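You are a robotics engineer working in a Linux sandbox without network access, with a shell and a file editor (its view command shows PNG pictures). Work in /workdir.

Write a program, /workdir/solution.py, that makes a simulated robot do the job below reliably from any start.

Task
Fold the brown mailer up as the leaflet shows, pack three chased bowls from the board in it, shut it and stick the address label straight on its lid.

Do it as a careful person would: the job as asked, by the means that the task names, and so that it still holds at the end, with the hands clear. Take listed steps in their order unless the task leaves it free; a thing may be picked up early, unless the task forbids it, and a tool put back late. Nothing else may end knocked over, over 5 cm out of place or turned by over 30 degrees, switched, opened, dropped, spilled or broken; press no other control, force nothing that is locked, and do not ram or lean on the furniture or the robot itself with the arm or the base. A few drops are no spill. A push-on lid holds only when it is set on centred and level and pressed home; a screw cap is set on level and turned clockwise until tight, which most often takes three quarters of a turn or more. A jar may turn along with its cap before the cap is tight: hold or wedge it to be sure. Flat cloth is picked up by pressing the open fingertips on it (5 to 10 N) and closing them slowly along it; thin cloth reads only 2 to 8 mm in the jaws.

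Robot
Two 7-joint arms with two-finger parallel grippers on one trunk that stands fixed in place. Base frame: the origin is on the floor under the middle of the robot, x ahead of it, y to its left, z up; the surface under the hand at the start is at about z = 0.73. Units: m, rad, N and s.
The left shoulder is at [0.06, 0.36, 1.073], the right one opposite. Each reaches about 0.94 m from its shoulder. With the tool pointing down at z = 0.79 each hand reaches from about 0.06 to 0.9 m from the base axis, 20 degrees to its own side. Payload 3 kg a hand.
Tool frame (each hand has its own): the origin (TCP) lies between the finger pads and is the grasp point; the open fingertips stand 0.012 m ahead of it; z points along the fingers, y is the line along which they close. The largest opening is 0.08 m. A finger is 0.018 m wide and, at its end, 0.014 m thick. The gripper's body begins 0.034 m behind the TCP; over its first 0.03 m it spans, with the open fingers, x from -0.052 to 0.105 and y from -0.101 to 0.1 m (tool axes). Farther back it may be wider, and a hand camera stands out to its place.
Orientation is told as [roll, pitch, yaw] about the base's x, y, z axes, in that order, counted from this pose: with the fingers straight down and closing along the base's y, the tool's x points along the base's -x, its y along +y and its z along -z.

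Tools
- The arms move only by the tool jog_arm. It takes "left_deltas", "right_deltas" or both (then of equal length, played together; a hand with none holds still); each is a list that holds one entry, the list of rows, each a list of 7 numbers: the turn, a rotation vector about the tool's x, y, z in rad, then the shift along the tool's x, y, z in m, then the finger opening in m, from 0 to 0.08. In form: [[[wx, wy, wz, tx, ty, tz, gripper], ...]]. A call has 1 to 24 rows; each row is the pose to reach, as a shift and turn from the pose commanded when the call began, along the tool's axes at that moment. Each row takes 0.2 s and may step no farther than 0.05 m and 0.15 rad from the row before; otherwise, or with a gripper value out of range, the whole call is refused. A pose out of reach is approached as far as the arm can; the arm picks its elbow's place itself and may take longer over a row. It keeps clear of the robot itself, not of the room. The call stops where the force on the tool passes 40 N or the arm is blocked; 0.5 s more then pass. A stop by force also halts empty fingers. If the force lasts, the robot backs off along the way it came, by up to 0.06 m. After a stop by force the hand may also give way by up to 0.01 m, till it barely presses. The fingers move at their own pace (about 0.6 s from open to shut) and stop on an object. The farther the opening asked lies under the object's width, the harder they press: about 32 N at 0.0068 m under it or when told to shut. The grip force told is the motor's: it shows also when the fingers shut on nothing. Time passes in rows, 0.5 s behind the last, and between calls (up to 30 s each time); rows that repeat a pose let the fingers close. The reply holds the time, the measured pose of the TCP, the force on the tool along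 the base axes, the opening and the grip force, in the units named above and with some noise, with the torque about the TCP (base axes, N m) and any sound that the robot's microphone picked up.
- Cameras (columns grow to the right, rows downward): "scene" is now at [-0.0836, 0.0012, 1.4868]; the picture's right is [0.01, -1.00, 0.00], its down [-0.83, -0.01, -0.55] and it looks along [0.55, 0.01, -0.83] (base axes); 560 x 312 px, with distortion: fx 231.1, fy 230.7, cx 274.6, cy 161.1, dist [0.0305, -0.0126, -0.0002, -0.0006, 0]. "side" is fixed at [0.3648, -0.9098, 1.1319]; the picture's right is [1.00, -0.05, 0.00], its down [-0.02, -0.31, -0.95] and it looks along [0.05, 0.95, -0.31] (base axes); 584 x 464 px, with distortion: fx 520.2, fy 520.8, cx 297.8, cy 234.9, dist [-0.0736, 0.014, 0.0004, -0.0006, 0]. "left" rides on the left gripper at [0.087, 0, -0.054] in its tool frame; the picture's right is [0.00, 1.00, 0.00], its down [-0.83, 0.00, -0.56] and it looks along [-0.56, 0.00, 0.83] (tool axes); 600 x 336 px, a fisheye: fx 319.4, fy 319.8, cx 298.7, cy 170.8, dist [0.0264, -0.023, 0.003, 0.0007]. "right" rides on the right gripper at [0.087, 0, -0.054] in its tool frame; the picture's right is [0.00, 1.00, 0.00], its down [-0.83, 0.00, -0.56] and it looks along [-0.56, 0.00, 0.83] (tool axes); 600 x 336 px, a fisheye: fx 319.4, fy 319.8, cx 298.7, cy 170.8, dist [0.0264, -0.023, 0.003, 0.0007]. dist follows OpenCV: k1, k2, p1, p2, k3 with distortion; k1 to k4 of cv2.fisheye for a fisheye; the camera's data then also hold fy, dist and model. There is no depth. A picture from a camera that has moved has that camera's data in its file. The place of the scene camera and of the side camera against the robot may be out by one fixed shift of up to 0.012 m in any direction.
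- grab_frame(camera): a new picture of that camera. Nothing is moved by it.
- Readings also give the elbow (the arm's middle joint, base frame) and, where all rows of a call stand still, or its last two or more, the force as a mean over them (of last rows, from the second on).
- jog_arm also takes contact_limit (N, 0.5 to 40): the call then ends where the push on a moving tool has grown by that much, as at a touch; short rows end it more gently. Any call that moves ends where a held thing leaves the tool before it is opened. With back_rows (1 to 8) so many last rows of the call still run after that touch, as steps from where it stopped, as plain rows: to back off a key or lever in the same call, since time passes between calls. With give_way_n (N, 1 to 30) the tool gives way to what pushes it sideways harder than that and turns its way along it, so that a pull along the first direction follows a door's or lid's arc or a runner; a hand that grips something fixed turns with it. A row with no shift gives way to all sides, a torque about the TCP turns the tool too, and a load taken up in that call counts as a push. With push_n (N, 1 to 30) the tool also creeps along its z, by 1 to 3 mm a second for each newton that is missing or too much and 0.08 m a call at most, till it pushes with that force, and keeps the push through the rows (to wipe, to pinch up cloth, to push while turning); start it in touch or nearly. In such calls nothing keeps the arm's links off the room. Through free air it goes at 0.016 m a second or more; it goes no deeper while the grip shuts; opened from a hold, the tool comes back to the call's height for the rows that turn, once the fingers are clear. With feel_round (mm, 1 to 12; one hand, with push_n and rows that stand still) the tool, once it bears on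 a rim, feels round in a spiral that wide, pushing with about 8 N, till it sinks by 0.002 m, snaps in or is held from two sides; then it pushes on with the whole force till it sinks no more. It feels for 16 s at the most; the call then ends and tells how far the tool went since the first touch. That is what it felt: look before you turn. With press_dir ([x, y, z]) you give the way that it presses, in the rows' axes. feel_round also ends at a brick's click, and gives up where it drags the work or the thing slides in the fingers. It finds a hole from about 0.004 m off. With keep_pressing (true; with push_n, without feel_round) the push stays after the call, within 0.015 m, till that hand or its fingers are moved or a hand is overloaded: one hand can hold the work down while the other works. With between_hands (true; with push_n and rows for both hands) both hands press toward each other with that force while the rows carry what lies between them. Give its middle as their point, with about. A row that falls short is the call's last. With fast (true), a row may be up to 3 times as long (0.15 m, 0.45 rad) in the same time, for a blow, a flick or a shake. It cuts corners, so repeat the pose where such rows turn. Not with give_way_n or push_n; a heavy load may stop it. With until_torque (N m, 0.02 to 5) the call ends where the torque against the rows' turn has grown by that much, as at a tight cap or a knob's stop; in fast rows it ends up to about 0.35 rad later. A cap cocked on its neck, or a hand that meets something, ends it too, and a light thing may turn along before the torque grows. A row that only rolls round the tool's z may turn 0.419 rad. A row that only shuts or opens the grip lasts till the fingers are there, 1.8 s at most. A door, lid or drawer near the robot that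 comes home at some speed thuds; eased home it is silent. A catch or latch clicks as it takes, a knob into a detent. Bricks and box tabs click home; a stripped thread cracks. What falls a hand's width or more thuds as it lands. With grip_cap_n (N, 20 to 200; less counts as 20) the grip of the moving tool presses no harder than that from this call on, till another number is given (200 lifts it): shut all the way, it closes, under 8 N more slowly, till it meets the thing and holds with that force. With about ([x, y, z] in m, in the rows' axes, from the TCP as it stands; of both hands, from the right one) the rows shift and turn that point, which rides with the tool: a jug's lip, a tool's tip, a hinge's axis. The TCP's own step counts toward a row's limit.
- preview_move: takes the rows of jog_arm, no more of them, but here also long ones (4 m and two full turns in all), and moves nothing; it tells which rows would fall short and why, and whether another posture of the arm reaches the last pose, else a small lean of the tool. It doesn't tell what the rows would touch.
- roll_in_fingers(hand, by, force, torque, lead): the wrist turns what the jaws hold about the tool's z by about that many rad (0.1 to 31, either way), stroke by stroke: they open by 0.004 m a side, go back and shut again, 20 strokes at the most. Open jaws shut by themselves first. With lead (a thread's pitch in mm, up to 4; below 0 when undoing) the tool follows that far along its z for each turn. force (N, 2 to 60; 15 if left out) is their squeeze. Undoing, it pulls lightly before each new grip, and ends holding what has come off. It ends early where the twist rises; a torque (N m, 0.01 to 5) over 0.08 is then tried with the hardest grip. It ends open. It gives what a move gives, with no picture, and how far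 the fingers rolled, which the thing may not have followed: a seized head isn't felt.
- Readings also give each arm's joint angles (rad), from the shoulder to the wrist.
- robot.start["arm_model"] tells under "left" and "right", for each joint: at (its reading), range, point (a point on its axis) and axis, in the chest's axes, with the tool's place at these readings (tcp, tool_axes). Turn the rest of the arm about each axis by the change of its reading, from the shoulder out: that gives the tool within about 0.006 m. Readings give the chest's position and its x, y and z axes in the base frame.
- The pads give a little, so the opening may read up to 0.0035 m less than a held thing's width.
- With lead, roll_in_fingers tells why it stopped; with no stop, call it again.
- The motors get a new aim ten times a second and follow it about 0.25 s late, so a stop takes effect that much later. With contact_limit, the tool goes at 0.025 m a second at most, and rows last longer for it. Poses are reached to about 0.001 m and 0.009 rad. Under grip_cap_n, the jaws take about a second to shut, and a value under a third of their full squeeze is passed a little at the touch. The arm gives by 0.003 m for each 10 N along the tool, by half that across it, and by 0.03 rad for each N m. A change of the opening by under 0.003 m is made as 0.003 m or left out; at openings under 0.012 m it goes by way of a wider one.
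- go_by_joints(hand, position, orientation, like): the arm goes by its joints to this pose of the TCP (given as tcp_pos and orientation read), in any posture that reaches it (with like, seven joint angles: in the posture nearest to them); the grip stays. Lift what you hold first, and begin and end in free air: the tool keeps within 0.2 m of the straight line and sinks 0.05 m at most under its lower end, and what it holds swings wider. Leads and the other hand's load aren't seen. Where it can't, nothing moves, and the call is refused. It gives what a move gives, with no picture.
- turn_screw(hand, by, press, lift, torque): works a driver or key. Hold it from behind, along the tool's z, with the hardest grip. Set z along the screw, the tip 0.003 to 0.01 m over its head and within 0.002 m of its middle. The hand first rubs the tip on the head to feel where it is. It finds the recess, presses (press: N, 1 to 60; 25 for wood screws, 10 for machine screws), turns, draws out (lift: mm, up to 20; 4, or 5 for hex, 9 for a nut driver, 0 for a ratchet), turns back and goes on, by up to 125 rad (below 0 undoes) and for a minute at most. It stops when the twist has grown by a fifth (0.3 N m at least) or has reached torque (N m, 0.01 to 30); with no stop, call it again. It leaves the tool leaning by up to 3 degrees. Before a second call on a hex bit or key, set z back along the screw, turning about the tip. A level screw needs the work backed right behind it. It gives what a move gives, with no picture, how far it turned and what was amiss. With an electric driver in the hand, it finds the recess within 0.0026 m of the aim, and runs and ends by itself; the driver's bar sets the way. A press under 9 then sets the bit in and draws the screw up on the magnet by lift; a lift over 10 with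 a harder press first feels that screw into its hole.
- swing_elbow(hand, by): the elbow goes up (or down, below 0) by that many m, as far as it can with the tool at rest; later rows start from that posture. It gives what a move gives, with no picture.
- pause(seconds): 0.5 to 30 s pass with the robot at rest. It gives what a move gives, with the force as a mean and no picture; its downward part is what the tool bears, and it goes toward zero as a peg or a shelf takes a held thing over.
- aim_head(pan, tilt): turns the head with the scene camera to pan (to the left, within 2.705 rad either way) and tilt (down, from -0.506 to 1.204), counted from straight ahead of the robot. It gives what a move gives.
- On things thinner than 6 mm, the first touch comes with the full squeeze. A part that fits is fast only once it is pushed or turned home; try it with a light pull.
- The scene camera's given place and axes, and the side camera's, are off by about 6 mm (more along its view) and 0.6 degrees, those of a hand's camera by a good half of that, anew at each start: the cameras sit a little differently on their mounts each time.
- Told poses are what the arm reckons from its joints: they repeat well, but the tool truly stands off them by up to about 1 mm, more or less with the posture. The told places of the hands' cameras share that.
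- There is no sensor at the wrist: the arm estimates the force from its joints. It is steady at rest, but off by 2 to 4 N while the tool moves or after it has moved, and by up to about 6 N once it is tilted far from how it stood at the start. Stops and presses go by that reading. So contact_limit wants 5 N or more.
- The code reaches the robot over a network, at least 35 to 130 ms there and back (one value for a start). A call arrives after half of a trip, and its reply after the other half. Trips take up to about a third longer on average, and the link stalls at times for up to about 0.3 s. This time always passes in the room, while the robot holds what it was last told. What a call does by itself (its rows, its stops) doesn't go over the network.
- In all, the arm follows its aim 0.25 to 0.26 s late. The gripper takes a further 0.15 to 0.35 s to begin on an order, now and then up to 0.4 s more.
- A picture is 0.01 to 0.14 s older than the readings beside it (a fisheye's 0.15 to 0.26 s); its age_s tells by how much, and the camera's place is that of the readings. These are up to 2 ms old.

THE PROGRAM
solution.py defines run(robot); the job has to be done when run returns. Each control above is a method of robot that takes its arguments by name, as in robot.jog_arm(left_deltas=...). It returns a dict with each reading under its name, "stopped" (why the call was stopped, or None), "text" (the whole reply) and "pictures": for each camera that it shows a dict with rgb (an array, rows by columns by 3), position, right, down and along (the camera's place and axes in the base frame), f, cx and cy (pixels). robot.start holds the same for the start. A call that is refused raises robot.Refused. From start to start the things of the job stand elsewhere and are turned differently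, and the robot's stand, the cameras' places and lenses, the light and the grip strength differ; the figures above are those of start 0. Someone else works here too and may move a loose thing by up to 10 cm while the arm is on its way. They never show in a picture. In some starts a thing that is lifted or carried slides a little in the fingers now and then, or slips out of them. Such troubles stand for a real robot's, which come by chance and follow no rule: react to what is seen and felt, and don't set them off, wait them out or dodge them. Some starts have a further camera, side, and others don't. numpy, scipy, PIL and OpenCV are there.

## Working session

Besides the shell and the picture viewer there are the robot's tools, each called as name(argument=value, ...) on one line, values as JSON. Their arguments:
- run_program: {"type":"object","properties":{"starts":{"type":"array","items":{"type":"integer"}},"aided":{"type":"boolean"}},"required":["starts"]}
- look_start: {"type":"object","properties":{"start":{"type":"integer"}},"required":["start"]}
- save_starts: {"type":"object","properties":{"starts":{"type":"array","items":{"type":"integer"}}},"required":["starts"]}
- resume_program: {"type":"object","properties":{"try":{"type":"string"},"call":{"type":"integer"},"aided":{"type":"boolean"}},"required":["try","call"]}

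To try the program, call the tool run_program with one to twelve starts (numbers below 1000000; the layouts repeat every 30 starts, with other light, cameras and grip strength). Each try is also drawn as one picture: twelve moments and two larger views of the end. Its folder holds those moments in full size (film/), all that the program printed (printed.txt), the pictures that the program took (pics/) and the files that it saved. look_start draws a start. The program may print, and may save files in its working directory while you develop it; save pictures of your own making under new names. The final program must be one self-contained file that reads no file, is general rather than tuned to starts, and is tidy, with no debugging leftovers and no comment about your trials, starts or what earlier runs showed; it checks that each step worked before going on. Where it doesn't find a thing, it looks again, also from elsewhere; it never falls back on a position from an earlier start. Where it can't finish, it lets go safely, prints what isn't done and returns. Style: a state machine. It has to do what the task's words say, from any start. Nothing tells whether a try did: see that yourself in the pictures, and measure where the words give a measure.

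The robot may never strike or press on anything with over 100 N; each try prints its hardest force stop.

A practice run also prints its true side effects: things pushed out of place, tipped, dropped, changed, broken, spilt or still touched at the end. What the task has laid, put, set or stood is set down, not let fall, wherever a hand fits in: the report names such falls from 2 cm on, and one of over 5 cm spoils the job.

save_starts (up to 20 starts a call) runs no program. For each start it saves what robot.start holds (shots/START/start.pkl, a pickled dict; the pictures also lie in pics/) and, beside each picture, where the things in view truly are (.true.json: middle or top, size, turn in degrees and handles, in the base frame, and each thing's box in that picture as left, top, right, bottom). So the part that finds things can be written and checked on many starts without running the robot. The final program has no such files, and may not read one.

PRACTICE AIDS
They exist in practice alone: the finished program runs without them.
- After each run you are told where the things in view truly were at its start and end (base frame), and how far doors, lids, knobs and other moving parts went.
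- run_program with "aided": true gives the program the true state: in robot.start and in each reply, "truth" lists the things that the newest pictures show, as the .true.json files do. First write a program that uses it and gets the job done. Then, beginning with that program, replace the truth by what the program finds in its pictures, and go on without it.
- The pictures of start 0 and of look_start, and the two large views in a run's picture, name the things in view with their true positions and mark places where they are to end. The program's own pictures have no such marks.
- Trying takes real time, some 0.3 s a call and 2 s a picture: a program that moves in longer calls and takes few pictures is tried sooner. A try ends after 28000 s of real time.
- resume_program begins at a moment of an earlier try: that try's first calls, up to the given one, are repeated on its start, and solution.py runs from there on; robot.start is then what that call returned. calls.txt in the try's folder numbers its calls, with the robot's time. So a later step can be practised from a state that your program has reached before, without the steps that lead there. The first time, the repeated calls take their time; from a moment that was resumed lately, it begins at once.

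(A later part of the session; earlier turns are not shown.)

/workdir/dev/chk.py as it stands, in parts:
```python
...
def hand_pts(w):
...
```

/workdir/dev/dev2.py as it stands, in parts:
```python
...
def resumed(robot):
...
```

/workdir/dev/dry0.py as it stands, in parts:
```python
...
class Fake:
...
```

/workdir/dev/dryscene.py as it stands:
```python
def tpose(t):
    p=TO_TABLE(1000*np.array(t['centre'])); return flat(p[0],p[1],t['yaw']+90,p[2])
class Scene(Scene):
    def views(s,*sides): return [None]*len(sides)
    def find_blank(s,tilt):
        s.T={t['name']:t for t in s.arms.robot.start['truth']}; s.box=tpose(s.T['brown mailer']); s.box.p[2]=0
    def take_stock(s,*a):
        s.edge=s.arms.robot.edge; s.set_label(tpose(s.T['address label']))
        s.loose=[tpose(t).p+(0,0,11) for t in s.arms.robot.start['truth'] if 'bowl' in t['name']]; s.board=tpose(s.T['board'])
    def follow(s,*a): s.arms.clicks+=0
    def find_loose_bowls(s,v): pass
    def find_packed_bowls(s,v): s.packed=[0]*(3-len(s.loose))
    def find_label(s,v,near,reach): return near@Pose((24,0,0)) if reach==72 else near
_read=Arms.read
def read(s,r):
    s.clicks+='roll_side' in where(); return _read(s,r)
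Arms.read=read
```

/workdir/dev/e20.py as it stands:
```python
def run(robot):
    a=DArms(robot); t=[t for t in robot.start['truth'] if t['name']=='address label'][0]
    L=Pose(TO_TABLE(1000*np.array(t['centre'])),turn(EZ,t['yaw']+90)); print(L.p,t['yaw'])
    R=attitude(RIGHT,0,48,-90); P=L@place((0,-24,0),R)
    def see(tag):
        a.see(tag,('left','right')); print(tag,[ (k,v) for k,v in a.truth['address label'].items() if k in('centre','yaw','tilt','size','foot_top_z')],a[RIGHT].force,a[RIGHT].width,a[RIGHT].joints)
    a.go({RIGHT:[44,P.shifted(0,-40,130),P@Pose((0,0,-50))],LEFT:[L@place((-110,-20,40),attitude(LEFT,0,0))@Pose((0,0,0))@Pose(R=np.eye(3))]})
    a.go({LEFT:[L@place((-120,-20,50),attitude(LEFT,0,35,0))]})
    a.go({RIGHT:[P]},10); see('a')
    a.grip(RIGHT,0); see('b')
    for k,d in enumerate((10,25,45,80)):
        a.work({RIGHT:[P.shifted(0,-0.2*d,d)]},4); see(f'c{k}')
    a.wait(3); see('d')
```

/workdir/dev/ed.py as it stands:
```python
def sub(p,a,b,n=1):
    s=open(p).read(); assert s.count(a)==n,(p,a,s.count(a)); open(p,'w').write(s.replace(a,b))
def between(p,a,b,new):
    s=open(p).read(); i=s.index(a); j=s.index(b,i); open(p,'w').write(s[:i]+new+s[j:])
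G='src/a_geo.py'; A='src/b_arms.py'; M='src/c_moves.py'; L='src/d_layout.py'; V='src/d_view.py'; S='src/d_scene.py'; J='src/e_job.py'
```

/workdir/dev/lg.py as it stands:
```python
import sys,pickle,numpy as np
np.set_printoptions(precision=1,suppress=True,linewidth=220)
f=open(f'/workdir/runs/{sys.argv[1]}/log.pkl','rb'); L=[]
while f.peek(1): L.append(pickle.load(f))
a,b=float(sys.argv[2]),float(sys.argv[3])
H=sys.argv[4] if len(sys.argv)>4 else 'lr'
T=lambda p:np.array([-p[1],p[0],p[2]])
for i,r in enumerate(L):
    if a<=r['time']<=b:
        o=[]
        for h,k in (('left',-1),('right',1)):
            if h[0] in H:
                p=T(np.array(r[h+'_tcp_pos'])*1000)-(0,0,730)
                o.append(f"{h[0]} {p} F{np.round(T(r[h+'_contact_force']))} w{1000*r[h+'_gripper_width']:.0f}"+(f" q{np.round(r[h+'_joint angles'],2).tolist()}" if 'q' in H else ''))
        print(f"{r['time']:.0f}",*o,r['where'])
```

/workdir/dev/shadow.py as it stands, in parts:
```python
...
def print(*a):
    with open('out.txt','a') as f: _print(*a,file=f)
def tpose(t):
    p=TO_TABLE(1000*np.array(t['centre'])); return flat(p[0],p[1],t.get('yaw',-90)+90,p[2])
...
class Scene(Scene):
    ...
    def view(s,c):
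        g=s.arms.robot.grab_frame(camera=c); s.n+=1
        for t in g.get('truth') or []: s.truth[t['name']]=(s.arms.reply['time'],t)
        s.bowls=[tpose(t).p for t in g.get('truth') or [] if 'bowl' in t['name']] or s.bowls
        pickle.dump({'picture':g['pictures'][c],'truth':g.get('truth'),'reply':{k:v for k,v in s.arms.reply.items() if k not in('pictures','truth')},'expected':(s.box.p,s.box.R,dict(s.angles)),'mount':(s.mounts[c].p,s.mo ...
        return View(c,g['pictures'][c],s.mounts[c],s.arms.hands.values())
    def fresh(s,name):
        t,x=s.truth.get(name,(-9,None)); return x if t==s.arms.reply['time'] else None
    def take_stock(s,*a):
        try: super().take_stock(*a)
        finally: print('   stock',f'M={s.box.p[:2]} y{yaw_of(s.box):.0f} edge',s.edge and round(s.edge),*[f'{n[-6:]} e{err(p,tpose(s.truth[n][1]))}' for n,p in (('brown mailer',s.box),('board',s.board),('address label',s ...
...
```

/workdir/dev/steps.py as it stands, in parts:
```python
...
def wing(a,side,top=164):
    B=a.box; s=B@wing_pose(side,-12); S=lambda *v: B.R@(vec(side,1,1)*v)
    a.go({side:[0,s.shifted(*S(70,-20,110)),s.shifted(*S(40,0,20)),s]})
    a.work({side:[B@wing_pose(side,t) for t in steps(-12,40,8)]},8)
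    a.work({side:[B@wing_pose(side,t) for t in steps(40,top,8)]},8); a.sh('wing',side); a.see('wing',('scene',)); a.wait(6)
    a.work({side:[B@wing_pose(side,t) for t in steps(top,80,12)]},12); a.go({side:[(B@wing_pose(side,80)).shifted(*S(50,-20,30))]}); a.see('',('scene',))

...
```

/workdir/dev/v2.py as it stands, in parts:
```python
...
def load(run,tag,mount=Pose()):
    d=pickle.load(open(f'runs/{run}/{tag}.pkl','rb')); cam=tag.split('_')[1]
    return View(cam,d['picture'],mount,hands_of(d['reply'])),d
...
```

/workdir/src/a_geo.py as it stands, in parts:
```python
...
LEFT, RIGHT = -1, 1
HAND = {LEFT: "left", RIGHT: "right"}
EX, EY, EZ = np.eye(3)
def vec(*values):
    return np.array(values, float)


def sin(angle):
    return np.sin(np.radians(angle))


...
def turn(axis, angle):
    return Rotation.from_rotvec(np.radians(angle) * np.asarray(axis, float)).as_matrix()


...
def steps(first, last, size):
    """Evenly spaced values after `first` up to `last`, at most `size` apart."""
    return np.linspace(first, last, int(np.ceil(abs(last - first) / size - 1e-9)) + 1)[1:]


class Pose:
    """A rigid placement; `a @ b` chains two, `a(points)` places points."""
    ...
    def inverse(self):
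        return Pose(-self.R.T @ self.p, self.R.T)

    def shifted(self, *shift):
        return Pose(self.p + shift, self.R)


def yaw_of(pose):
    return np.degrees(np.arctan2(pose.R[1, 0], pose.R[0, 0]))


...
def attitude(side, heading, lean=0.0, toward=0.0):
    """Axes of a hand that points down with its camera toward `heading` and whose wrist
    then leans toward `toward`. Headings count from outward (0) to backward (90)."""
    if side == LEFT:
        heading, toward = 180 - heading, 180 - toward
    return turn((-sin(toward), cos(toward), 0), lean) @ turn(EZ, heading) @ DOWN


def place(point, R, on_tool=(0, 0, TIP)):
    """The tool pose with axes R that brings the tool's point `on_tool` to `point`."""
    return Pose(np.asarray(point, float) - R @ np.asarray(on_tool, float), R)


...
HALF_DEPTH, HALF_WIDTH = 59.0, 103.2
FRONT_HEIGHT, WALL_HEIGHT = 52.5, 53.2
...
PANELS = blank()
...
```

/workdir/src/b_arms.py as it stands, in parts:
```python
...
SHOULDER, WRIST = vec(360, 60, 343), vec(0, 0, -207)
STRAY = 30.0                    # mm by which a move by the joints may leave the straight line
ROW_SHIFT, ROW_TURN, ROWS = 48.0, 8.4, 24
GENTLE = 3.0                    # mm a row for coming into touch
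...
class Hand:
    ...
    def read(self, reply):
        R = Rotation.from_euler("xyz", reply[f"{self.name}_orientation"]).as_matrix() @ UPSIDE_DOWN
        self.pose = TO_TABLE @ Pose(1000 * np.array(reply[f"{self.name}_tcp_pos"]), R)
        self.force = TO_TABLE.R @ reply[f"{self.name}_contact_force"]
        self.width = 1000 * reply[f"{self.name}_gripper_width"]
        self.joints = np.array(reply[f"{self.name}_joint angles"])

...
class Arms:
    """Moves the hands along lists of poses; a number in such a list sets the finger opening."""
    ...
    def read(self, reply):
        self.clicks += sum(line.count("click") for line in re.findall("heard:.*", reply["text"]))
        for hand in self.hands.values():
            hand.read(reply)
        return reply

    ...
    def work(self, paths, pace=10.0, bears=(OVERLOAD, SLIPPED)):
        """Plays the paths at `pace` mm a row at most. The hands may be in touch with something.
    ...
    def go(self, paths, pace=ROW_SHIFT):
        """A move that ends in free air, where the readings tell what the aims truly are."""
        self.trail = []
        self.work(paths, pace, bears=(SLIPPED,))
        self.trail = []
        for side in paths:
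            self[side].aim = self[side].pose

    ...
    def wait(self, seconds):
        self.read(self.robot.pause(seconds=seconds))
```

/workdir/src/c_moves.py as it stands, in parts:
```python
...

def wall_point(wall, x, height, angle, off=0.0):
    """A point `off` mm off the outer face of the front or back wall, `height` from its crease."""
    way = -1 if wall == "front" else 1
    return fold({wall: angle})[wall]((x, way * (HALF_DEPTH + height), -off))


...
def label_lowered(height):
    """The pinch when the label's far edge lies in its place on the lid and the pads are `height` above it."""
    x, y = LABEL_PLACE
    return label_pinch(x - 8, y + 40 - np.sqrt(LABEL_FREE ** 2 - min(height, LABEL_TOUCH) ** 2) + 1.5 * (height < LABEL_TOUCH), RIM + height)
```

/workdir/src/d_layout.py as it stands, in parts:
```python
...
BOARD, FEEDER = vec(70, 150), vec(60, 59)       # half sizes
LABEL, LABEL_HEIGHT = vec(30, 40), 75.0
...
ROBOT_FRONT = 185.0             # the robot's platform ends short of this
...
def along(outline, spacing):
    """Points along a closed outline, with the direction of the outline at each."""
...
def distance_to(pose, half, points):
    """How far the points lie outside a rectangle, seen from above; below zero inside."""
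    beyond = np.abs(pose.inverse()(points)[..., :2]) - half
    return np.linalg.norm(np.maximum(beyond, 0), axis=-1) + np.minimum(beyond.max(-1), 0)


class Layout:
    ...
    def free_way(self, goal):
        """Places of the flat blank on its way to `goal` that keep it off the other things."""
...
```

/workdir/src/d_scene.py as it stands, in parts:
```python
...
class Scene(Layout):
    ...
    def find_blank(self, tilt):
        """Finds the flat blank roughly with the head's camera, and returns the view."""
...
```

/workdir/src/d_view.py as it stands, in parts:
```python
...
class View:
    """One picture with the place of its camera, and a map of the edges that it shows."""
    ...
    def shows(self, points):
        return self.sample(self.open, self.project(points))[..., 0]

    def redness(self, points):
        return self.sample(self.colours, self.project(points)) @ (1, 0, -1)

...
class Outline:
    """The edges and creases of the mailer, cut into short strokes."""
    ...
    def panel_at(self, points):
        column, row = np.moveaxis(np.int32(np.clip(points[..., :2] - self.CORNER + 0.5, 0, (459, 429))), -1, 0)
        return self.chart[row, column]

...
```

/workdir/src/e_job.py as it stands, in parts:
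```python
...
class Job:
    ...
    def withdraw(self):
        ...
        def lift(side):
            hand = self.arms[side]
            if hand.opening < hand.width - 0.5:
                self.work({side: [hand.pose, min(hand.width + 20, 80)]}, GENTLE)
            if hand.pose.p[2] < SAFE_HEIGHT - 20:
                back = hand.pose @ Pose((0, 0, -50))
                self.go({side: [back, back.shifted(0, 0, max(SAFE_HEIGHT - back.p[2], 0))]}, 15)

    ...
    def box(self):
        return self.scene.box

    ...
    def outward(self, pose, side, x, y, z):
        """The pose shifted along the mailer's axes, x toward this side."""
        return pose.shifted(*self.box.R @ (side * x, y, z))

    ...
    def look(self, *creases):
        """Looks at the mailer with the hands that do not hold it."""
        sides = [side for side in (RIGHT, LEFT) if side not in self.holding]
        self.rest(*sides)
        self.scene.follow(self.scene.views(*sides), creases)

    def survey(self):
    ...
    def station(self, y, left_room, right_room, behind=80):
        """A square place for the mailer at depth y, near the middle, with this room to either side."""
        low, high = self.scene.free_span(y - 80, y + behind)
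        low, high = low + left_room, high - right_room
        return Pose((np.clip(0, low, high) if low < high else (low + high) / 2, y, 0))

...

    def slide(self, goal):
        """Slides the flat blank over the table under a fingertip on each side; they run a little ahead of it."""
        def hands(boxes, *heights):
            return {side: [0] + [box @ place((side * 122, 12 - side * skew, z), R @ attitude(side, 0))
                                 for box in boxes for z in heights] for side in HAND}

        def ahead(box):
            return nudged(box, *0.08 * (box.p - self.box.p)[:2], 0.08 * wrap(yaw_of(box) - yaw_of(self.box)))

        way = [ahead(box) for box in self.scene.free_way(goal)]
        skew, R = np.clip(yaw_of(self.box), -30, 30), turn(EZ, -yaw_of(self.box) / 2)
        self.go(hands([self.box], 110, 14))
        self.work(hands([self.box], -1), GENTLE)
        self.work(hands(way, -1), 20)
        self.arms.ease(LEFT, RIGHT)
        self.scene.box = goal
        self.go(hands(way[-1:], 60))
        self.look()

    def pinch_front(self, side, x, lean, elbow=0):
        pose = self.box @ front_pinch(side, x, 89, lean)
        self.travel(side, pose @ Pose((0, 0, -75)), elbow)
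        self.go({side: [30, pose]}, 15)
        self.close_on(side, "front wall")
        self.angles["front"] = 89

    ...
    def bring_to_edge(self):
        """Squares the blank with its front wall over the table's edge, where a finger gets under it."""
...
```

```bash
cd /workdir && cat > dev/edges.py <<'E'
exec(open('dev/dry0.py').read())
out=[]
for n in range(30):
    f=Fake(n,0,False); T={t['name']:t for t in f.start['truth']}; box=tpose(T['brown mailer'])
    arms=Arms(f); v=View('scene',f.start['pictures']['scene'],Pose(),arms.hands.values())
    d=np.arange(150,600); g=np.stack(np.meshgrid(np.arange(-450,451,10),d,0),-1)[:,:,0].astype(float)
    red=v.redness(g); w=v.shows(g)*(Outline().panel_at(box.inverse()(g))<0)
    m=np.array([np.median(r[k>0.5]) if (k>0.5).sum()>5 else 0 for r,k in zip(red,w)])
    rise=np.correlate(m,[-1/20]*20+[1/10]*10); e=d[rise.argmax()+20]
    out.append((n,int(e),round(rise.max(),2)))
print(out)
E
python3 dev/edges.py
```

```text
[(0, 174, np.float64(0.26)), (1, 498, np.float64(0.24)), (2, 170, np.float64(0.21)), (3, 178, np.float64(0.31)), (4, 171, np.float64(0.24)), (5, 170, np.float64(0.26)), (6, 413, np.float64(0.2)), (7, 347, np.float64(0.27)), (8, 170, np.float64(0.22)), (9, 438, np.float64(0.24)), (10, 355, np.float64(0.26)), (11, 170, np.float64(0.16)), (12, 377, np.float64(0.2)), (13, 170, np.float64(0.19)), (14, 493, np.float64(0.21)), (15, 172, np.float64(0.19)), (16, 198, np.float64(0.26)), (17, 170, np.float64(0.21)), (18, 170, np.float64(0.21)), (19, 361, np.float64(0.19)), (20, 170, np.float64(0.18)), (21, 185, np.float64(0.25)), (22, 368, np.float64(0.17)), (23, 172, np.float64(0.31)), (24, 179, np.float64(0.24)), (25, 340, np.float64(0.27)), (26, 184, np.float64(0.19)), (27, 176, np.float64(0.35)), (28, 172, np.float64(0.25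)), (29, 170, np.float64(0.14))]
```

```bash
cd /workdir && python3 - <<'E'
exec(open('dev/ed.py').read())
between(J,'    def slide(self, goal):','    def pinch_front(','''    def slide(self, goal):
        """Slides the flat blank over the table between two fingertips, one in a notch on either side."""
        def hands(boxes, out, *heights):
            return {side: [0] + [box @ notch(side, out).shifted(0, 0, z) for box in boxes for z in heights] for side in HAND}

        self.go(hands([self.box], 9, 110, 12))
        self.go(hands([self.box], 9, 0), GENTLE)
        self.work(hands([self.box], 0, 0), GENTLE)
        self.work(hands(self.scene.free_way(goal), 0, 0), 12)
        self.scene.box = goal
        self.go(hands([goal], 4, 0, 60), 12)
        self.look()

''')
sub(M,'''def wall_point(''','''def notch(side, out):
    """Shut fingertips just clear of the table, `out` mm out of the flat blank's notch between back ear and wing."""
    return place((side * (132 + 0.87 * out), 127.5 + out / 2, 1), attitude(side, -45))


def wall_point(''')
E
cat > dev/dry2.py <<'E'
"""dry2.py nstates layout:edge,..."""
exec(open('/workdir/dev/dry0.py').read())
import io,contextlib
N=int(sys.argv[1])
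for arg in sys.argv[2].split(','):
    n,e=arg.split(':'); r=Fake(int(n),float(e),True); r.job=Job(r)
    with contextlib.redirect_stdout(io.StringIO()) as out:
        try: r.job.survey(); r.issues={}; r.job.bring_to_edge()
        except Failed as t: print('FAILED',t)
    print(f'== {arg} t={r.st["time"]:.0f}',*[l for l in out.getvalue().split('\n') if l.startswith(('Not','FAIL','Trouble'))],end=' ')
    G={}
    for (kind,w),(v,x) in r.issues.items():
        if not ('card' in kind and v>-2.5): G.setdefault(kind,[]).append((v,x,w))
    print(*[f'| {kind}: {min(L)[0]:.0f} {min(L)[1]} @{min(L)[2][:12]}' for kind,L in G.items()])
E
python3 dev/dry2.py 0 0:215,1:465,1:415,2:313,3:315,4:265,5:315,5:365,6:415,7:365,8:265,9:465,10:365,11:265,12:414,13:415,14:266,15:365,15:315,16:415,17:265,18:365,19:414,20:215,21:515,22:415,22:465,23:415,24:365,25:365,26:415,27:315,28:265,29:265
```

```text
== 0:215 t=28 
== 1:465 t=31 
== 1:415 t=32 
== 2:313 t=32 
== 3:315 t=32 | feeder right: -14  @slide:6<brin
== 4:265 t=27 
== 5:315 t=34 
== 5:365 t=35 
== 6:415 t=31 
== 7:365 t=34 
== 8:265 t=27 
== 9:465 t=31 
== 10:365 t=30 | feeder right: 1  @slide:6<brin
== 11:265 t=27 
== 12:414 t=32 
== 13:415 t=33 
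== 14:266 t=28 
== 15:365 t=39 | REACH right: -36 [ 0.6  1.4  0.1  0.5 -0.1  1.2 -1.4] @slide:5<brin | feeder right: 1  @slide:10<bri
== 15:315 t=40 | REACH right: -36 [ 0.6  1.4  0.1  0.5 -0.1  1.2 -1.4] @slide:5<brin | feeder right: 5  @slide:10<bri
== 16:415 t=31 
== 17:265 t=30 | feeder right: -28  @slide:7<brin
== 18:365 t=32 
== 19:414 t=30 
== 20:215 t=27 | feeder right: -11  @slide:5<brin
== 21:515 t=32 | REACH right: -8 [ 0.5  1.5  0.   0.5 -0.   1.2 -0.5] @slide:6<brin | feeder right: -5  @slide:10<bri
== 22:415 t=33 
== 22:465 t=33 
== 23:415 t=32 
== 24:365 t=31 
== 25:365 t=31 
== 26:415 t=31 
== 27:315 t=32 | feeder right: 3  @slide:7<brin
== 28:265 t=27 | feeder right: -1  @slide:10<bri
== 29:265 t=30 
```

```bash
cd /workdir && cat > dev/c1.py <<'E'
exec(open('/workdir/dev/dry0.py').read())
LAY='0:215,1:465,2:313,3:315,4:265,5:315,5:365,6:415,7:365,8:265,9:465,10:365,11:265,12:414,13:415,14:266,15:365,15:315,16:415,17:265,17:315,18:365,19:414,20:215,21:515,22:415,23:415,24:365,25:365,26:415,27:315,28:265,29:265'
W={}
for arg in LAY.split(','):
    n,e=arg.split(':'); r=Fake(int(n),float(e),None); j=r.job=Job(r); s=j.scene; s.find_blank(0); s.take_stock()
    edge=s.edge; least,most=13,np.clip(edge-ROBOT_FRONT-5,21,35)
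    goal=j.station(edge+HALF_DEPTH+FRONT_HEIGHT-(least+most)/2,232,232)
    W[arg]=([s.box]+s.free_way(goal),s.feeder,s.label)
pts,l=hand_pts(0)
for end in (-1,1):
  for heading in (0,-45,-90,-135,-180):
    for lean in (0,20):
        T=place((170,end*73,1),attitude(RIGHT,heading,lean,180)); res=[]
        for a,(way,fd,lb) in W.items():
            y=yaw_of(way[0])
            if y*end>25: continue
            d=min(np.maximum(np.minimum(distance_to(fd,FEEDER,Q),distance_to(lb,LABEL,Q)),Q[:,2]-75).min() for Q in ((b@T)(pts) for b in way))
            res.append((round(d),a,round(y)))
        print(end,heading,lean,sorted(res)[:4])
E
python3 dev/c1.py
```

```text
-1 0 0 [(-21, '15:315', 74), (-21, '15:365', 74), (-21, '24:365', 16), (-21, '27:315', 6)]
-1 0 20 [(-4, '15:315', 74), (2, '27:315', 6), (6, '15:365', 74), (9, '24:365', 16)]
-1 -45 0 [(-28, '27:315', 6), (-21, '15:315', 74), (-21, '15:365', 74), (-21, '7:365', 36)]
-1 -45 20 [(-7, '15:315', 74), (-4, '27:315', 6), (-3, '15:365', 74), (2, '7:365', 36)]
-1 -90 0 [(-28, '15:315', 74), (-27, '15:365', 74), (-23, '24:365', 16), (-22, '27:315', 6)]
-1 -90 20 [(-7, '15:315', 74), (-4, '27:315', 6), (1, '15:365', 74), (4, '24:365', 16)]
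-1 -135 0 [(-28, '15:315', 74), (-25, '15:365', 74), (-17, '7:365', 36), (2, '27:315', 6)]
-1 -135 20 [(-13, '15:315', 74), (-5, '15:365', 74), (1, '7:365', 36), (21, '27:315', 6)]
-1 -180 0 [(-14, '15:315', 74), (-2, '27:315', 6), (5, '15:365', 74), (14, '7:365', 36)]
-1 -180 20 [(-4, '15:315', 74), (17, '27:315', 6), (18, '15:365', 74), (34, '7:365', 36)]
1 0 0 [(-21, '10:365', -25), (-21, '12:414', -3), (-21, '16:415', 1), (-21, '19:414', 0)]
1 0 20 [(-1, '3:315', -18), (2, '27:315', 6), (3, '12:414', -3), (4, '21:515', 11)]
1 -45 0 [(-28, '12:414', -3), (-28, '17:265', -20), (-28, '17:315', -20), (-28, '21:515', 11)]
1 -45 20 [(-11, '17:265', -20), (-11, '17:315', -20), (-8, '12:414', -3), (-6, '28:265', 2)]
1 -90 0 [(-28, '12:414', -3), (-28, '19:414', 0), (-28, '27:315', 6), (-28, '2:313', -39)]
1 -90 20 [(-6, '3:315', -18), (-4, '27:315', 6), (-3, '12:414', -3), (-2, '21:515', 11)]
1 -135 0 [(-28, '27:315', 6), (-21, '3:315', -18), (-17, '19:414', 0), (-16, '25:365', -23)]
1 -135 20 [(-4, '27:315', 6), (-2, '3:315', -18), (1, '16:415', 1), (3, '19:414', 0)]
1 -180 0 [(-10, '3:315', -18), (-1, '27:315', 6), (2, '12:414', -3), (4, '17:265', -20)]
1 -180 20 [(9, '3:315', -18), (17, '27:315', 6), (19, '28:265', 2), (20, '17:265', -20)]
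```

```bash
cd /workdir && python3 - <<'E'
s=open('dev/c1.py').read(); s=s[:s.index('for end in')]
exec(s)
def ev(p,heading,lean,cond):
    T=place(p,attitude(RIGHT,heading,lean,180)); res=[]
    for a,(way,fd,lb) in W.items():
        y=yaw_of(way[0])
        if not cond(y): continue
        d=min(np.maximum(np.minimum(distance_to(fd,FEEDER,Q),distance_to(lb,LABEL,Q)),Q[:,2]-75).min() for Q in ((b@T)(pts) for b in way))
        res.append((round(d),a,round(y),round(max(np.linalg.norm((b@T)(WRIST)-SHOULDER) for b in way))))
    print(p,heading,lean,sorted(res)[:4],max(r[3] for r in res))
for h in (-135,-150,-165,-180): ev((135,129,1),h,0,lambda y:True)
for h in (-150,-165): ev((170,75,1),h,0,lambda y:True)
for h in (-180,-200): ev((170,-75,1),h,0,lambda y:y>0)
rim=np.vstack([along(panel[3],10)[0] for panel in PANELS.values()])
print(sorted((round(min(np.minimum(distance_to(fd,FEEDER,b(rim)),distance_to(lb,LABEL,b(rim))).min() for b in way)),a) for a,(way,fd,lb) in W.items())[:8])
E
```

```text
(135, 129, 1) -135 0 [(-5, '3:315', -18, 552), (8, '12:414', -3, 703), (8, '15:315', 74, 823), (8, '21:515', 11, 814)] 823
(135, 129, 1) -150 0 [(10, '17:265', -20, 494), (10, '17:315', -20, 537), (11, '27:315', 6, 622), (12, '3:315', -18, 552)] 823
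(135, 129, 1) -165 0 [(10, '17:265', -20, 494), (10, '17:315', -20, 537), (22, '12:414', -3, 703), (24, '3:315', -18, 552)] 823
(135, 129, 1) -180 0 [(10, '17:265', -20, 494), (10, '17:315', -20, 537), (20, '12:414', -3, 703), (20, '20:215', -26, 484)] 823
(170, 75, 1) -150 0 [(-18, '27:315', 6, 563), (-11, '3:315', -18, 490), (-3, '25:365', -23, 526), (0, '19:414', 0, 605)] 804
(170, 75, 1) -165 0 [(-9, '3:315', -18, 490), (-1, '28:265', 2, 528), (4, '12:414', -3, 641), (4, '27:315', 6, 563)] 804
(170, -75, 1) -180 0 [(-15, '15:315', 74, 702), (-1, '27:315', 6, 421), (4, '15:365', 74, 702), (13, '7:365', 36, 594)] 702
(170, -75, 1) -200 0 [(-4, '27:315', 6, 421), (2, '15:315', 74, 702), (8, '15:365', 74, 702), (10, '16:415', 1, 499)] 702
[(2, '27:315'), (7, '3:315'), (13, '16:415'), (15, '15:365'), (16, '25:365'), (20, '15:315'), (21, '12:414'), (22, '19:414')]
```

```bash
cd /workdir && python3 - <<'E'
exec(open('dev/ed.py').read())
between(M,'def notch(side, out):','def wall_point(','''def in_notch(side, box, out, z):
    """Shut fingertips `z` above the table and `out` mm out of the flat blank's notch between back ear and wing."""
    point = box((side * (138.5 + 0.87 * out), 127.5 + out / 2, z))
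    R = attitude(RIGHT, max(yaw_of(box), -30) - 165)
    x, y, _ = SHOULDER * (side, 1, 1) - point
    lean = max(np.hypot(x, y) - REACH, 0) / 3.6
    return place(point + 14 * sin(lean) * EZ, turn(vec(-y, x, 0) / np.hypot(x, y), lean) @ R)


''')
sub(A,'STRAY = 30.0 ','REACH = 770.0                   # how far from its shoulder a hand stands upright on the table\nSTRAY = 30.0 ')
between(J,'    def slide(self, goal):','    def pinch_front(','''    def slide(self, goal):
        """Slides the flat blank over the table between two fingertips, one in a notch on either side."""
        def hands(boxes, out, *heights):
            return {side: [0] + [in_notch(side, box, out, z) for box in boxes for z in heights] for side in HAND}

        self.go(hands([self.box], 8, 110, 12))
        self.go(hands([self.box], 8, 1), GENTLE)
        self.work(hands([self.box], 0, 1), GENTLE)
        self.work(hands(self.scene.free_way(goal), 0, 1), 12)
        self.scene.box = goal
        self.go(hands([goal], 3, 1, 100), 20)
        self.look()

''')
E
python3 dev/dry2.py 0 0:215,1:465,2:313,3:315,4:265,5:315,5:365,6:415,7:365,8:265,9:465,10:365,11:265,12:414,13:415,14:266,15:365,15:315,16:415,17:265,18:365,19:414,20:215,21:515,22:415,22:465,23:415,24:365,25:365,26:415,27:315,28:265,29:265 | grep '|'
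```

```text
== 2:313 t=32 | limit right: 0 j7 @slide:5<brin
== 5:315 t=36 | limit right: 0 j7 @slide:5<brin
== 5:365 t=36 | limit right: 0 j7 @slide:5<brin
== 8:265 t=29 | limit right: 0 j7 @slide:5<brin
== 10:365 t=32 | limit right: 0 j7 @slide:5<brin
== 17:265 t=29 | limit right: 0 j7 @slide:6<brin | feeder right: -1  @slide:6<brin
== 20:215 t=32 | limit right: 0 j7 @slide:5<brin
== 22:415 t=35 | limit right: 0 j7 @slide:5<brin
== 22:465 t=32 | limit right: 0 j7 @slide:5<brin
== 25:365 t=33 | limit right: 0 j7 @slide:5<brin
== 29:265 t=32 | limit right: 0 j7 @slide:5<brin
```

```bash
cd /workdir && sed -i 's/max(yaw_of(box), -30) - 165/max(yaw_of(box), -8) - 165/' src/c_moves.py && python3 dev/dry2.py 0 0:215,1:465,2:313,3:315,4:265,5:315,5:365,6:415,7:365,8:265,9:465,10:365,11:265,12:414,13:415,14:266,15:365,15:315,16:415,17:265,17:315,18:365,19:414,20:215,21:515,22:415,22:465,23:415,24:365,25:365,26:415,27:315,28:265,29:265 | grep '|'; grep -v '^   <\|^   gap' runs/074_start19/out.txt | tail -22 | cut -c1-200
```

```text
== 5:315 t=33 | limit right: 0 j7 @slide:7<brin
== 5:365 t=36 | limit right: 0 j7 @slide:7<brin
== 17:265 t=29 | feeder right: -1  @slide:6<brin
== 17:315 t=30 | feeder right: -1  @slide:6<brin
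fold the right ears in, attempt 1
raise the right side, attempt 1
roll the right side in, attempt 1
   !! stopped (right hand): the force on the tool passed its limit at 40 N (the readings are from after the stop); the commanded pose is t=533 roll_side:30<fold_side:10
   !! heard: click, click t=541 roll_side:37<fold_side:10
pack the bowls, attempt 1
   packed 43,22
   packed 45,21 -48,22
   packed -2,-8 44,22 -45,23
fold the tuck flap, attempt 1
fold the left wing, attempt 1
fold the right wing, attempt 1
bend the lid forward, attempt 1
shut the lid, attempt 1
stick the label on, attempt 1
Trouble: the label is not on the lid
stick the label on, attempt 2
   !! right hand out of reach, approached as far as the arm can: row 1 (row 1: the arm is stretched; short by 0.015 m and 0.017 rad) t=939 press_label:7<stick_label:9
Trouble: out of reach, approached as far as the arm can: row 1 (row 1: the arm is stretched; short by 0.015 m and 0.017 rad)
stick the label on, attempt 3
Trouble: the label is not on its feeder
Not done: stick the label on
```

```bash
cd /workdir && python3 - <<'E'
exec(open('dev/ed.py').read())
sub(J,"            if hand.opening < hand.width - 0.5:\n","            if side in self.holding or hand.opening < hand.width - 0.5:\n")
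E
python3 dev/lg.py 074_start19 870 925 r | cut -c1-150; sed -n '/stick the label on, attempt 1/,$p' runs/074_start19/out.txt | cut -c1-200; ls runs/074_start19/*.pkl | tail -14; cat dev/show.py; ls runs | grep -E '^0(58|60|66)'
```

```text
871 r [284.3 508.4 217.3] F[3. 1. 0.] w44 take_label:2<stick_label:3
874 r [296.2 485.1 203.1] F[-0.  0.  2.] w44 take_label:8<stick_label:3
875 r [302.5 473.3 196. ] F[ 1. -0.  3.] w44 take_label:8<stick_label:3
877 r [308.3 462.6 187.9] F[ 1. -0.  2.] w44 take_label:8<stick_label:3
879 r [309.8 461.8 118.5] F[-0. -1.  4.] w44 take_label:9<stick_label:3
880 r [310.7 492.6  88.4] F[-1. -1.  5.] w44 take_label:10<stick_label:3
882 r [310.6 494.9  92.1] F[ 0.  3. 14.] w0 take_label:11<stick_label:3
885 r [309.6 478.  158.4] F[-0. -0.  2.] w0 take_label:12<stick_label:3
889 r [309.6 478.1 158.4] F[-0. -1.  3.] w0 lay_label:2<stick_label:4
892 r [162.2 484.4 155.2] F[1. 0. 4.] w0 lay_label:3<stick_label:4
894 r [ 13.8 490.6 152.5] F[ 1. -2.  2.] w0 lay_label:3<stick_label:4
896 r [ 13.8 491.7 126.9] F[-0.  0.  4.] w0 lay_label:4<stick_label:4
897 r [ 13.7 491.7 126.9] F[-0.  0.  4.] w0 lay_label:5<stick_label:4
903 r [ 14.  477.5  81.1] F[ 0. -0.  4.] w0 lay_label:13<stick_label:4
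905 r [ 14.  477.4  81.3] F[ 0. -0.  4.] w0 lay_label:14<stick_label:4
906 r [ 14.2 479.3  84.3] F[ 1. -0.  2.] w9 lay_label:15<stick_label:4
908 r [ 14.2 479.3  84.3] F[ 1. -0.  2.] w9 lay_label:16<stick_label:4
910 r [ 14.3 449.7  84.3] F[-0.  0.  3.] w9 lay_label:17<stick_label:4
912 r [ 14.5 430.2 154.3] F[ 0. -0.  3.] w9 lay_label:18<stick_label:4
914 r [ 14.6 430.1 154.2] F[ 0. -1.  4.] w9 lay_label:19<stick_label:4
915 r [ 89.3 417.2 200.2] F[1. 0. 2.] w9 rest:2<look:3
917 r [163.5 403.7 246.8] F[ 1. -1. -0.] w9 rest:2<look:3
920 r [163.2 403.8 246.8] F[ 2. -0.  0.] w9 rest:2<look:3
921 r [163.2 403.8 246.9] F[ 2. -0.  0.] w9 look:4<stick_label:5
923 r [163.2 403.8 246.9] F[ 2. -0.  0.] w9 label_on_lid:1<stick_label:6
stick the label on, attempt 1
   <58> label -0,-0,0 e=[ 1.4 -0.7  0. ] y0 t0
   <59 t897> M=3,514,2 d=1,1,0 e=2,-1,-0 q1.3 T=73(88)
   <59> label 0,-5,1 e=[1.3 0.7 0.3] y0 t46
   <61 t921> M=2,513,2 d=-1,-1,0 e=1,-2,-0 q1.2 L=92
   <63> label None None
Trouble: the label is not on the lid
   <65 t928> M=2,513,2 d=-0,0,-0 e=1,-2,-0 q1.2 L=92
stick the label on, attempt 2
   <67> label -174,408,137 e=[-333.7  521.4 -151.8] y181 t90
   !! right hand out of reach, approached as far as the arm can: row 1 (row 1: the arm is stretched; short by 0.015 m and 0.017 rad) t=939 press_label:7<stick_label:9
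Trouble: out of reach, approached as far as the arm can: row 1 (row 1: the arm is stretched; short by 0.015 m and 0.017 rad)
   <69 t950> M=2,513,2 d=0,0,0 e=1,-2,-0 q1.2 L=92
stick the label on, attempt 3
   <71> label None None
   <72> label None None
Trouble: the label is not on its feeder
   <74 t960> M=2,513,2 d=-0,-0,-0 e=1,-2,-0 q1.2 L=92
Not done: stick the label on
runs/074_start19/p61_left.pkl
runs/074_start19/p62_left.pkl
runs/074_start19/p63_right.pkl
runs/074_start19/p64_right.pkl
runs/074_start19/p65_left.pkl
runs/074_start19/p66_left.pkl
runs/074_start19/p67_right.pkl
runs/074_start19/p68_right.pkl
runs/074_start19/p69_left.pkl
runs/074_start19/p70_left.pkl
runs/074_start19/p71_right.pkl
runs/074_start19/p72_right.pkl
runs/074_start19/p73_right.pkl
runs/074_start19/p74_left.pkl
import sys,pickle,numpy as np,cv2
run=sys.argv[1]; ims=[]
for t in sys.argv[2:]:
    d=pickle.load(open(f'/workdir/runs/{run}/{t}.pkl','rb')); im=np.array(d['picture']['rgb'])
    im=(255*(im/255.)**0.7).astype(np.uint8)
    im=cv2.resize(im,(600,336)); cv2.putText(im,t,(4,14),0,.5,(255,255,0),1); ims.append(im)
    tr={x['name'][13:]:x['now'] for x in d['truth'] or [] if 'now' in x}; print(t,tr)
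if len(ims)%2: ims.append(ims[0]*0)
cv2.imwrite('/workdir/v/s.png',np.vstack([np.hstack(ims[i:i+2]) for i in range(0,len(ims),2)])[...,::-1])
058_start19
060_start19
066_start19
```

```bash
cd /workdir && python3 dev/show.py 074_start19 p58_right p59_left p60_right p61_left p62_left p63_right | cut -c1-20; ls runs/074_start19/p5[7-9]* runs/074_start19/p60*; grep -n "label" dev/steps.py dev/e1[5-9].py dev/e20.py dev/e_job_old.py | cut -c1-170 | head -50
```

```text
p58_right {'left wal
p59_left {'lid': 91.
p60_right {'left wal
p61_left {'left wall
p62_left {'left wall
p63_right {'left wal
runs/074_start19/p57_left.pkl
runs/074_start19/p58_right.pkl
runs/074_start19/p59_left.pkl
runs/074_start19/p60_right.pkl
dev/e20.py:2:    a=DArms(robot); t=[t for t in robot.start['truth'] if t['name']=='address label'][0]
dev/e20.py:6:        a.see(tag,('left','right')); print(tag,[ (k,v) for k,v in a.truth['address label'].items() if k in('centre','yaw','tilt','size','foot_top_z')],a[RIGH
dev/e_job_old.py:37:            ("stick the label on", self.stick_label, scene.labelled),
dev/e_job_old.py:527:    # ---- the label
dev/e_job_old.py:529:    def stick_label(self):
dev/e_job_old.py:530:        self.travel(RIGHT, place(clear_of_shoulder(RIGHT, self.scene.label((-40, -20, 130))), attitude(RIGHT, -60)))
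dev/e_job_old.py:531:        self.scene.find_label(RIGHT)
dev/e_job_old.py:532:        label = self.scene.label
dev/e_job_old.py:533:        pinch = label @ label_pinch(-8, -25, 4)
dev/e_job_old.py:534:        before = pinch.shifted(*label.R @ (0, -30, 30))
dev/e_job_old.py:539:        self.work({RIGHT: [pinch.shifted(*label.R @ (0, -14, 70))]}, 5)
dev/e_job_old.py:542:        self.travel(RIGHT, self.box @ label_lowered(LABEL_TOUCH + 40))
dev/e_job_old.py:544:        self.go({RIGHT: [self.box @ label_lowered(LABEL_TOUCH + 6)]}, 10)
dev/e_job_old.py:546:        self.work({RIGHT: [self.box @ label_lowered(height) for height in steps(LABEL_TOUCH + 6, 16, 3)]}, GENTLE)
dev/e_job_old.py:557:        self.scene.labelled = True
```

View /workdir/v/s.png

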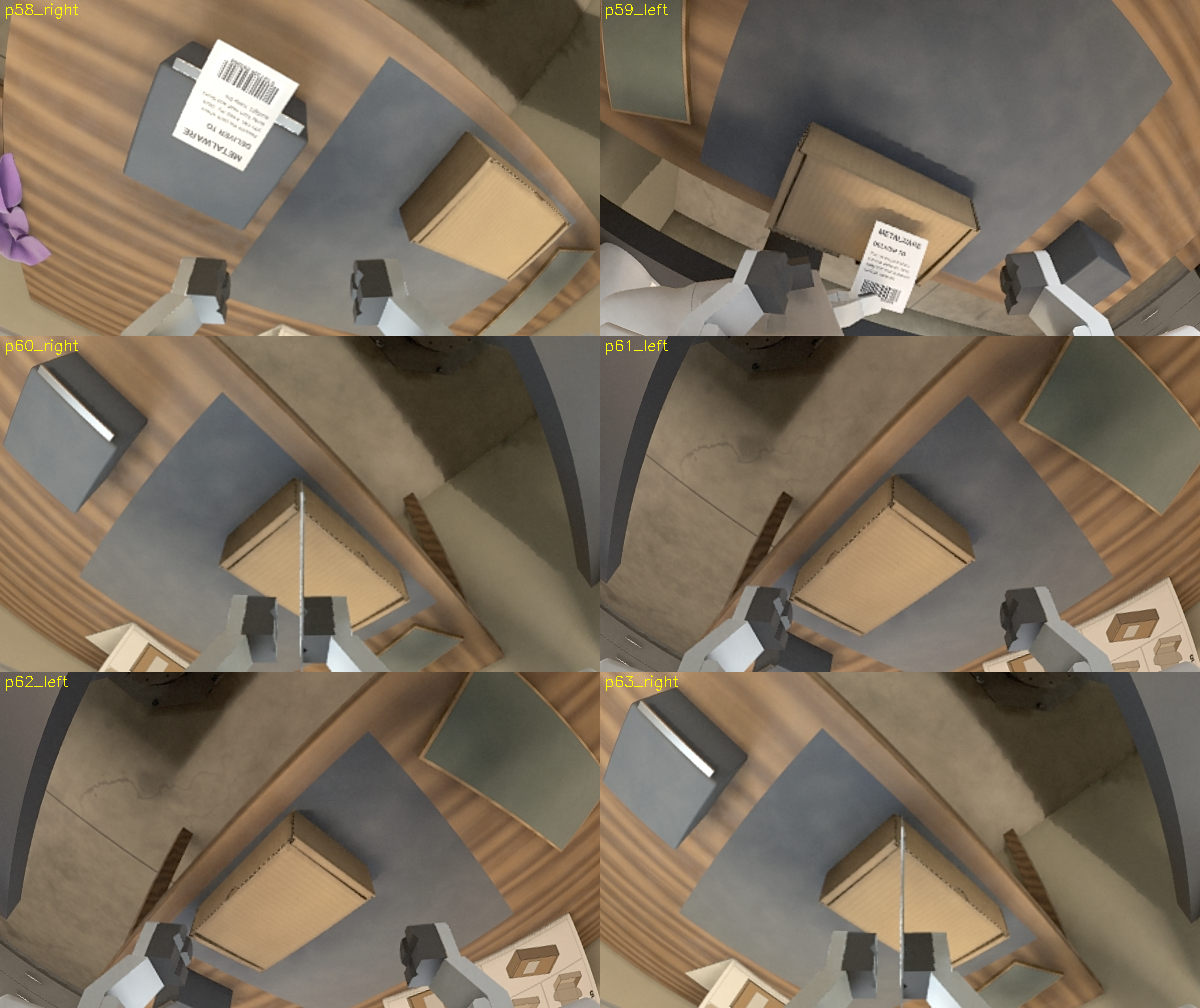

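```bash
cd /workdir && sed -n 527,560p dev/e_job_old.py; cat dev/e20.py; grep -l -i "label" runs/0[456]*/out.txt runs/0[456]*/printed.txt 2>/dev/null | tr '\n' ' '; python3 - <<'E'
import pickle,glob
for f in sorted(glob.glob('/workdir/runs/074_start19/p5[89]*.pkl')+glob.glob('/workdir/runs/074_start19/p6[01]*.pkl')):
    d=pickle.load(open(f,'rb')); print(f[-14:],[t for t in d['truth'] if 'label' in t['name']])
E
```

```text
    # ---- the label

    def stick_label(self):
        self.travel(RIGHT, place(clear_of_shoulder(RIGHT, self.scene.label((-40, -20, 130))), attitude(RIGHT, -60)))
        self.scene.find_label(RIGHT)
        label = self.scene.label
        pinch = label @ label_pinch(-8, -25, 4)
        before = pinch.shifted(*label.R @ (0, -30, 30))
        self.travel(RIGHT, before.shifted(0, 0, 70), 20)
        self.go({RIGHT: [44, before]}, 15)
        self.go({RIGHT: [pinch]}, 8)
        self.arms.grip(RIGHT, 0)
        self.work({RIGHT: [pinch.shifted(*label.R @ (0, -14, 70))]}, 5)
        self.scene.follow(RIGHT)
        self.travel(LEFT, self.at((-230, 130, 200), attitude(LEFT, 25)))
        self.travel(RIGHT, self.box @ label_lowered(LABEL_TOUCH + 40))
        self.scene.follow(LEFT, RIGHT)
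        self.go({RIGHT: [self.box @ label_lowered(LABEL_TOUCH + 6)]}, 10)
        self.scene.follow(LEFT)
        self.work({RIGHT: [self.box @ label_lowered(height) for height in steps(LABEL_TOUCH + 6, 16, 3)]}, GENTLE)
        self.wait(1)
        self.scene.follow(LEFT, RIGHT)
        low = self.arms[RIGHT].aim
        self.work({RIGHT: [8, low @ Pose((0, -4, 0))]}, GENTLE)
        self.wait(1)
        self.scene.follow(LEFT)
        self.go({RIGHT: [self.outward(self.arms[RIGHT].aim, RIGHT, 0, -30, 0)]}, GENTLE)
        self.scene.follow(LEFT)
        self.go({RIGHT: [self.outward(self.arms[RIGHT].aim, RIGHT, 0, -20, 70)]}, 15)
        self.scene.follow(LEFT, RIGHT)
        self.scene.labelled = True


def run(robot):
def run(robot):
    a=DArms(robot); t=[t for t in robot.start['truth'] if t['name']=='address label'][0]
    L=Pose(TO_TABLE(1000*np.array(t['centre'])),turn(EZ,t['yaw']+90)); print(L.p,t['yaw'])
    R=attitude(RIGHT,0,48,-90); P=L@place((0,-24,0),R)
    def see(tag):
        a.see(tag,('left','right')); print(tag,[ (k,v) for k,v in a.truth['address label'].items() if k in('centre','yaw','tilt','size','foot_top_z')],a[RIGHT].force,a[RIGHT].width,a[RIGHT].joints)
    a.go({RIGHT:[44,P.shifted(0,-40,130),P@Pose((0,0,-50))],LEFT:[L@place((-110,-20,40),attitude(LEFT,0,0))@Pose((0,0,0))@Pose(R=np.eye(3))]})
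    a.go({LEFT:[L@place((-120,-20,50),attitude(LEFT,0,35,0))]})
    a.go({RIGHT:[P]},10); see('a')
    a.grip(RIGHT,0); see('b')
    for k,d in enumerate((10,25,45,80)):
        a.work({RIGHT:[P.shifted(0,-0.2*d,d)]},4); see(f'c{k}')
    a.wait(3); see('d')
runs/067_start0/printed.txt runs/067_start12/printed.txt runs/067_start21/printed.txt runs/067_start7/printed.txt runs/069_start12/printed.txt /p58_right.pkl [{'name': 'address label', 'centre': [0.528, -0.323, 0.805], 'size': [0.06, 0.08, 0.0], 'yaw': -92.0, 'tilt': 0, 'foot_top_z': [0.804, 0.806]}, {'name': 'label feeder', 'centre': [0.571, -0.325, 0.767], 'size': [0.12, 0.118, 0.075], 'yaw': -92.0, 'tilt': 0, 'foot_top_z': [0.73, 0.805]}]
9/p59_left.pkl [{'name': 'address label', 'centre': [0.519, -0.025, 0.83], 'size': [0.06, 0.08, 0.0], 'yaw': -88.0, 'tilt': 46, 'foot_top_z': [0.801, 0.858]}]
/p60_right.pkl [{'name': 'address label', 'centre': [0.402, -0.159, 0.939], 'size': [0.06, 0.08, 0.0], 'yaw': -133.0, 'tilt': 90, 'foot_top_z': [0.89, 0.988]}]
9/p61_left.pkl [{'name': 'address label', 'centre': [0.402, -0.159, 0.939], 'size': [0.06, 0.08, 0.0], 'yaw': -133.0, 'tilt': 90, 'foot_top_z': [0.89, 0.988]}]
```

```bash
cd /workdir && python3 - <<'E'
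import pickle,glob,numpy as np
for run in ('058','059','060','061','062','063','064','065','066'):
    for f in sorted(glob.glob(f'/workdir/runs/{run}_start19/p*.pkl')):
        d=pickle.load(open(f,'rb')); t=[t for t in d.get('truth') or [] if t['name']=='address label']
        if t and t[0]['centre'][1]>-0.2: t=t[0]; print(run,f.split('/')[-1],round(d['reply']['time']),t['centre'],t['size'],t['yaw'],t['tilt'],t['foot_top_z'],np.round(d['reply']['right_tcp_pos'],3),d['reply']['right_gripper_width'])
E
cat > dev/x7.py <<'E'
def run(robot):
    job=resumed(robot); a=job.arms
    def see(tag):
        a.wait(0.5); job.scene.view('left'); t=job.scene.fresh('address label')
        print(tag,t and (job.box.inverse()(tpose(t).p),t['yaw'],t['tilt'],t['foot_top_z'],t['size']),a[RIGHT].force,round(a[RIGHT].width,1))
    see('start')
    for h in (40,32,24,16,12):
        job.work({RIGHT:[job.box@label_lowered(x) for x in steps(h+8,h,3)]},GENTLE); see(h)
    job.work({RIGHT: [8, a[RIGHT].aim @ Pose((0, -4, 0))]}, GENTLE); see('open')
    for k in range(4):
        job.go({RIGHT: [job.outward(a[RIGHT].aim, RIGHT, 0, -6, 0)]}, GENTLE); see('back')
E
dev/res 074_start19 897 x7.py
```

```text
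060 p05_left.pkl 720 [0.52, -0.021, 0.848] [0.06, 0.08, 0.0] -89.0 46 [0.82, 0.877] [ 0.489 -0.007  0.879] 0.0003
060 p05_right.pkl 720 [0.521, -0.021, 0.848] [0.06, 0.08, 0.0] -89.0 46 [0.82, 0.877] [ 0.489 -0.007  0.879] 0.0003
060 p06_left.pkl 722 [0.52, -0.021, 0.814] [0.06, 0.08, 0.0] -89.0 46 [0.786, 0.843] [ 0.489 -0.008  0.845] 0.0003
060 p07_left.pkl 728 [0.515, -0.02, 0.798] [0.06, 0.08, 0.0] -89.0 10 [0.786, 0.81] [ 0.475 -0.007  0.812] 0.0003
060 p07_right.pkl 728 [0.515, -0.02, 0.798] [0.06, 0.08, 0.0] -89.0 10 [0.786, 0.81] [ 0.475 -0.007  0.812] 0.0003
060 p08_left.pkl 731 [0.514, -0.02, 0.799] [0.06, 0.08, 0.0] -89.0 20 [0.787, 0.812] [ 0.478 -0.007  0.815] 0.0087
060 p09_left.pkl 734 [0.512, -0.02, 0.788] [0.06, 0.08, 0.0] -89.0 2 [0.786, 0.79] [ 0.448 -0.008  0.815] 0.0087
060 p10_left.pkl 735 [0.521, -0.02, 0.815] [0.06, 0.08, 0.0] -89.0 32 [0.793, 0.836] [ 0.428 -0.008  0.885] 0.0087
060 p10_right.pkl 735 [0.521, -0.02, 0.815] [0.06, 0.08, 0.0] -89.0 32 [0.793, 0.836] [ 0.428 -0.008  0.885] 0.0087
try 074_start19 call 493 t 896.9 lay_label:5<stick_label:4
```

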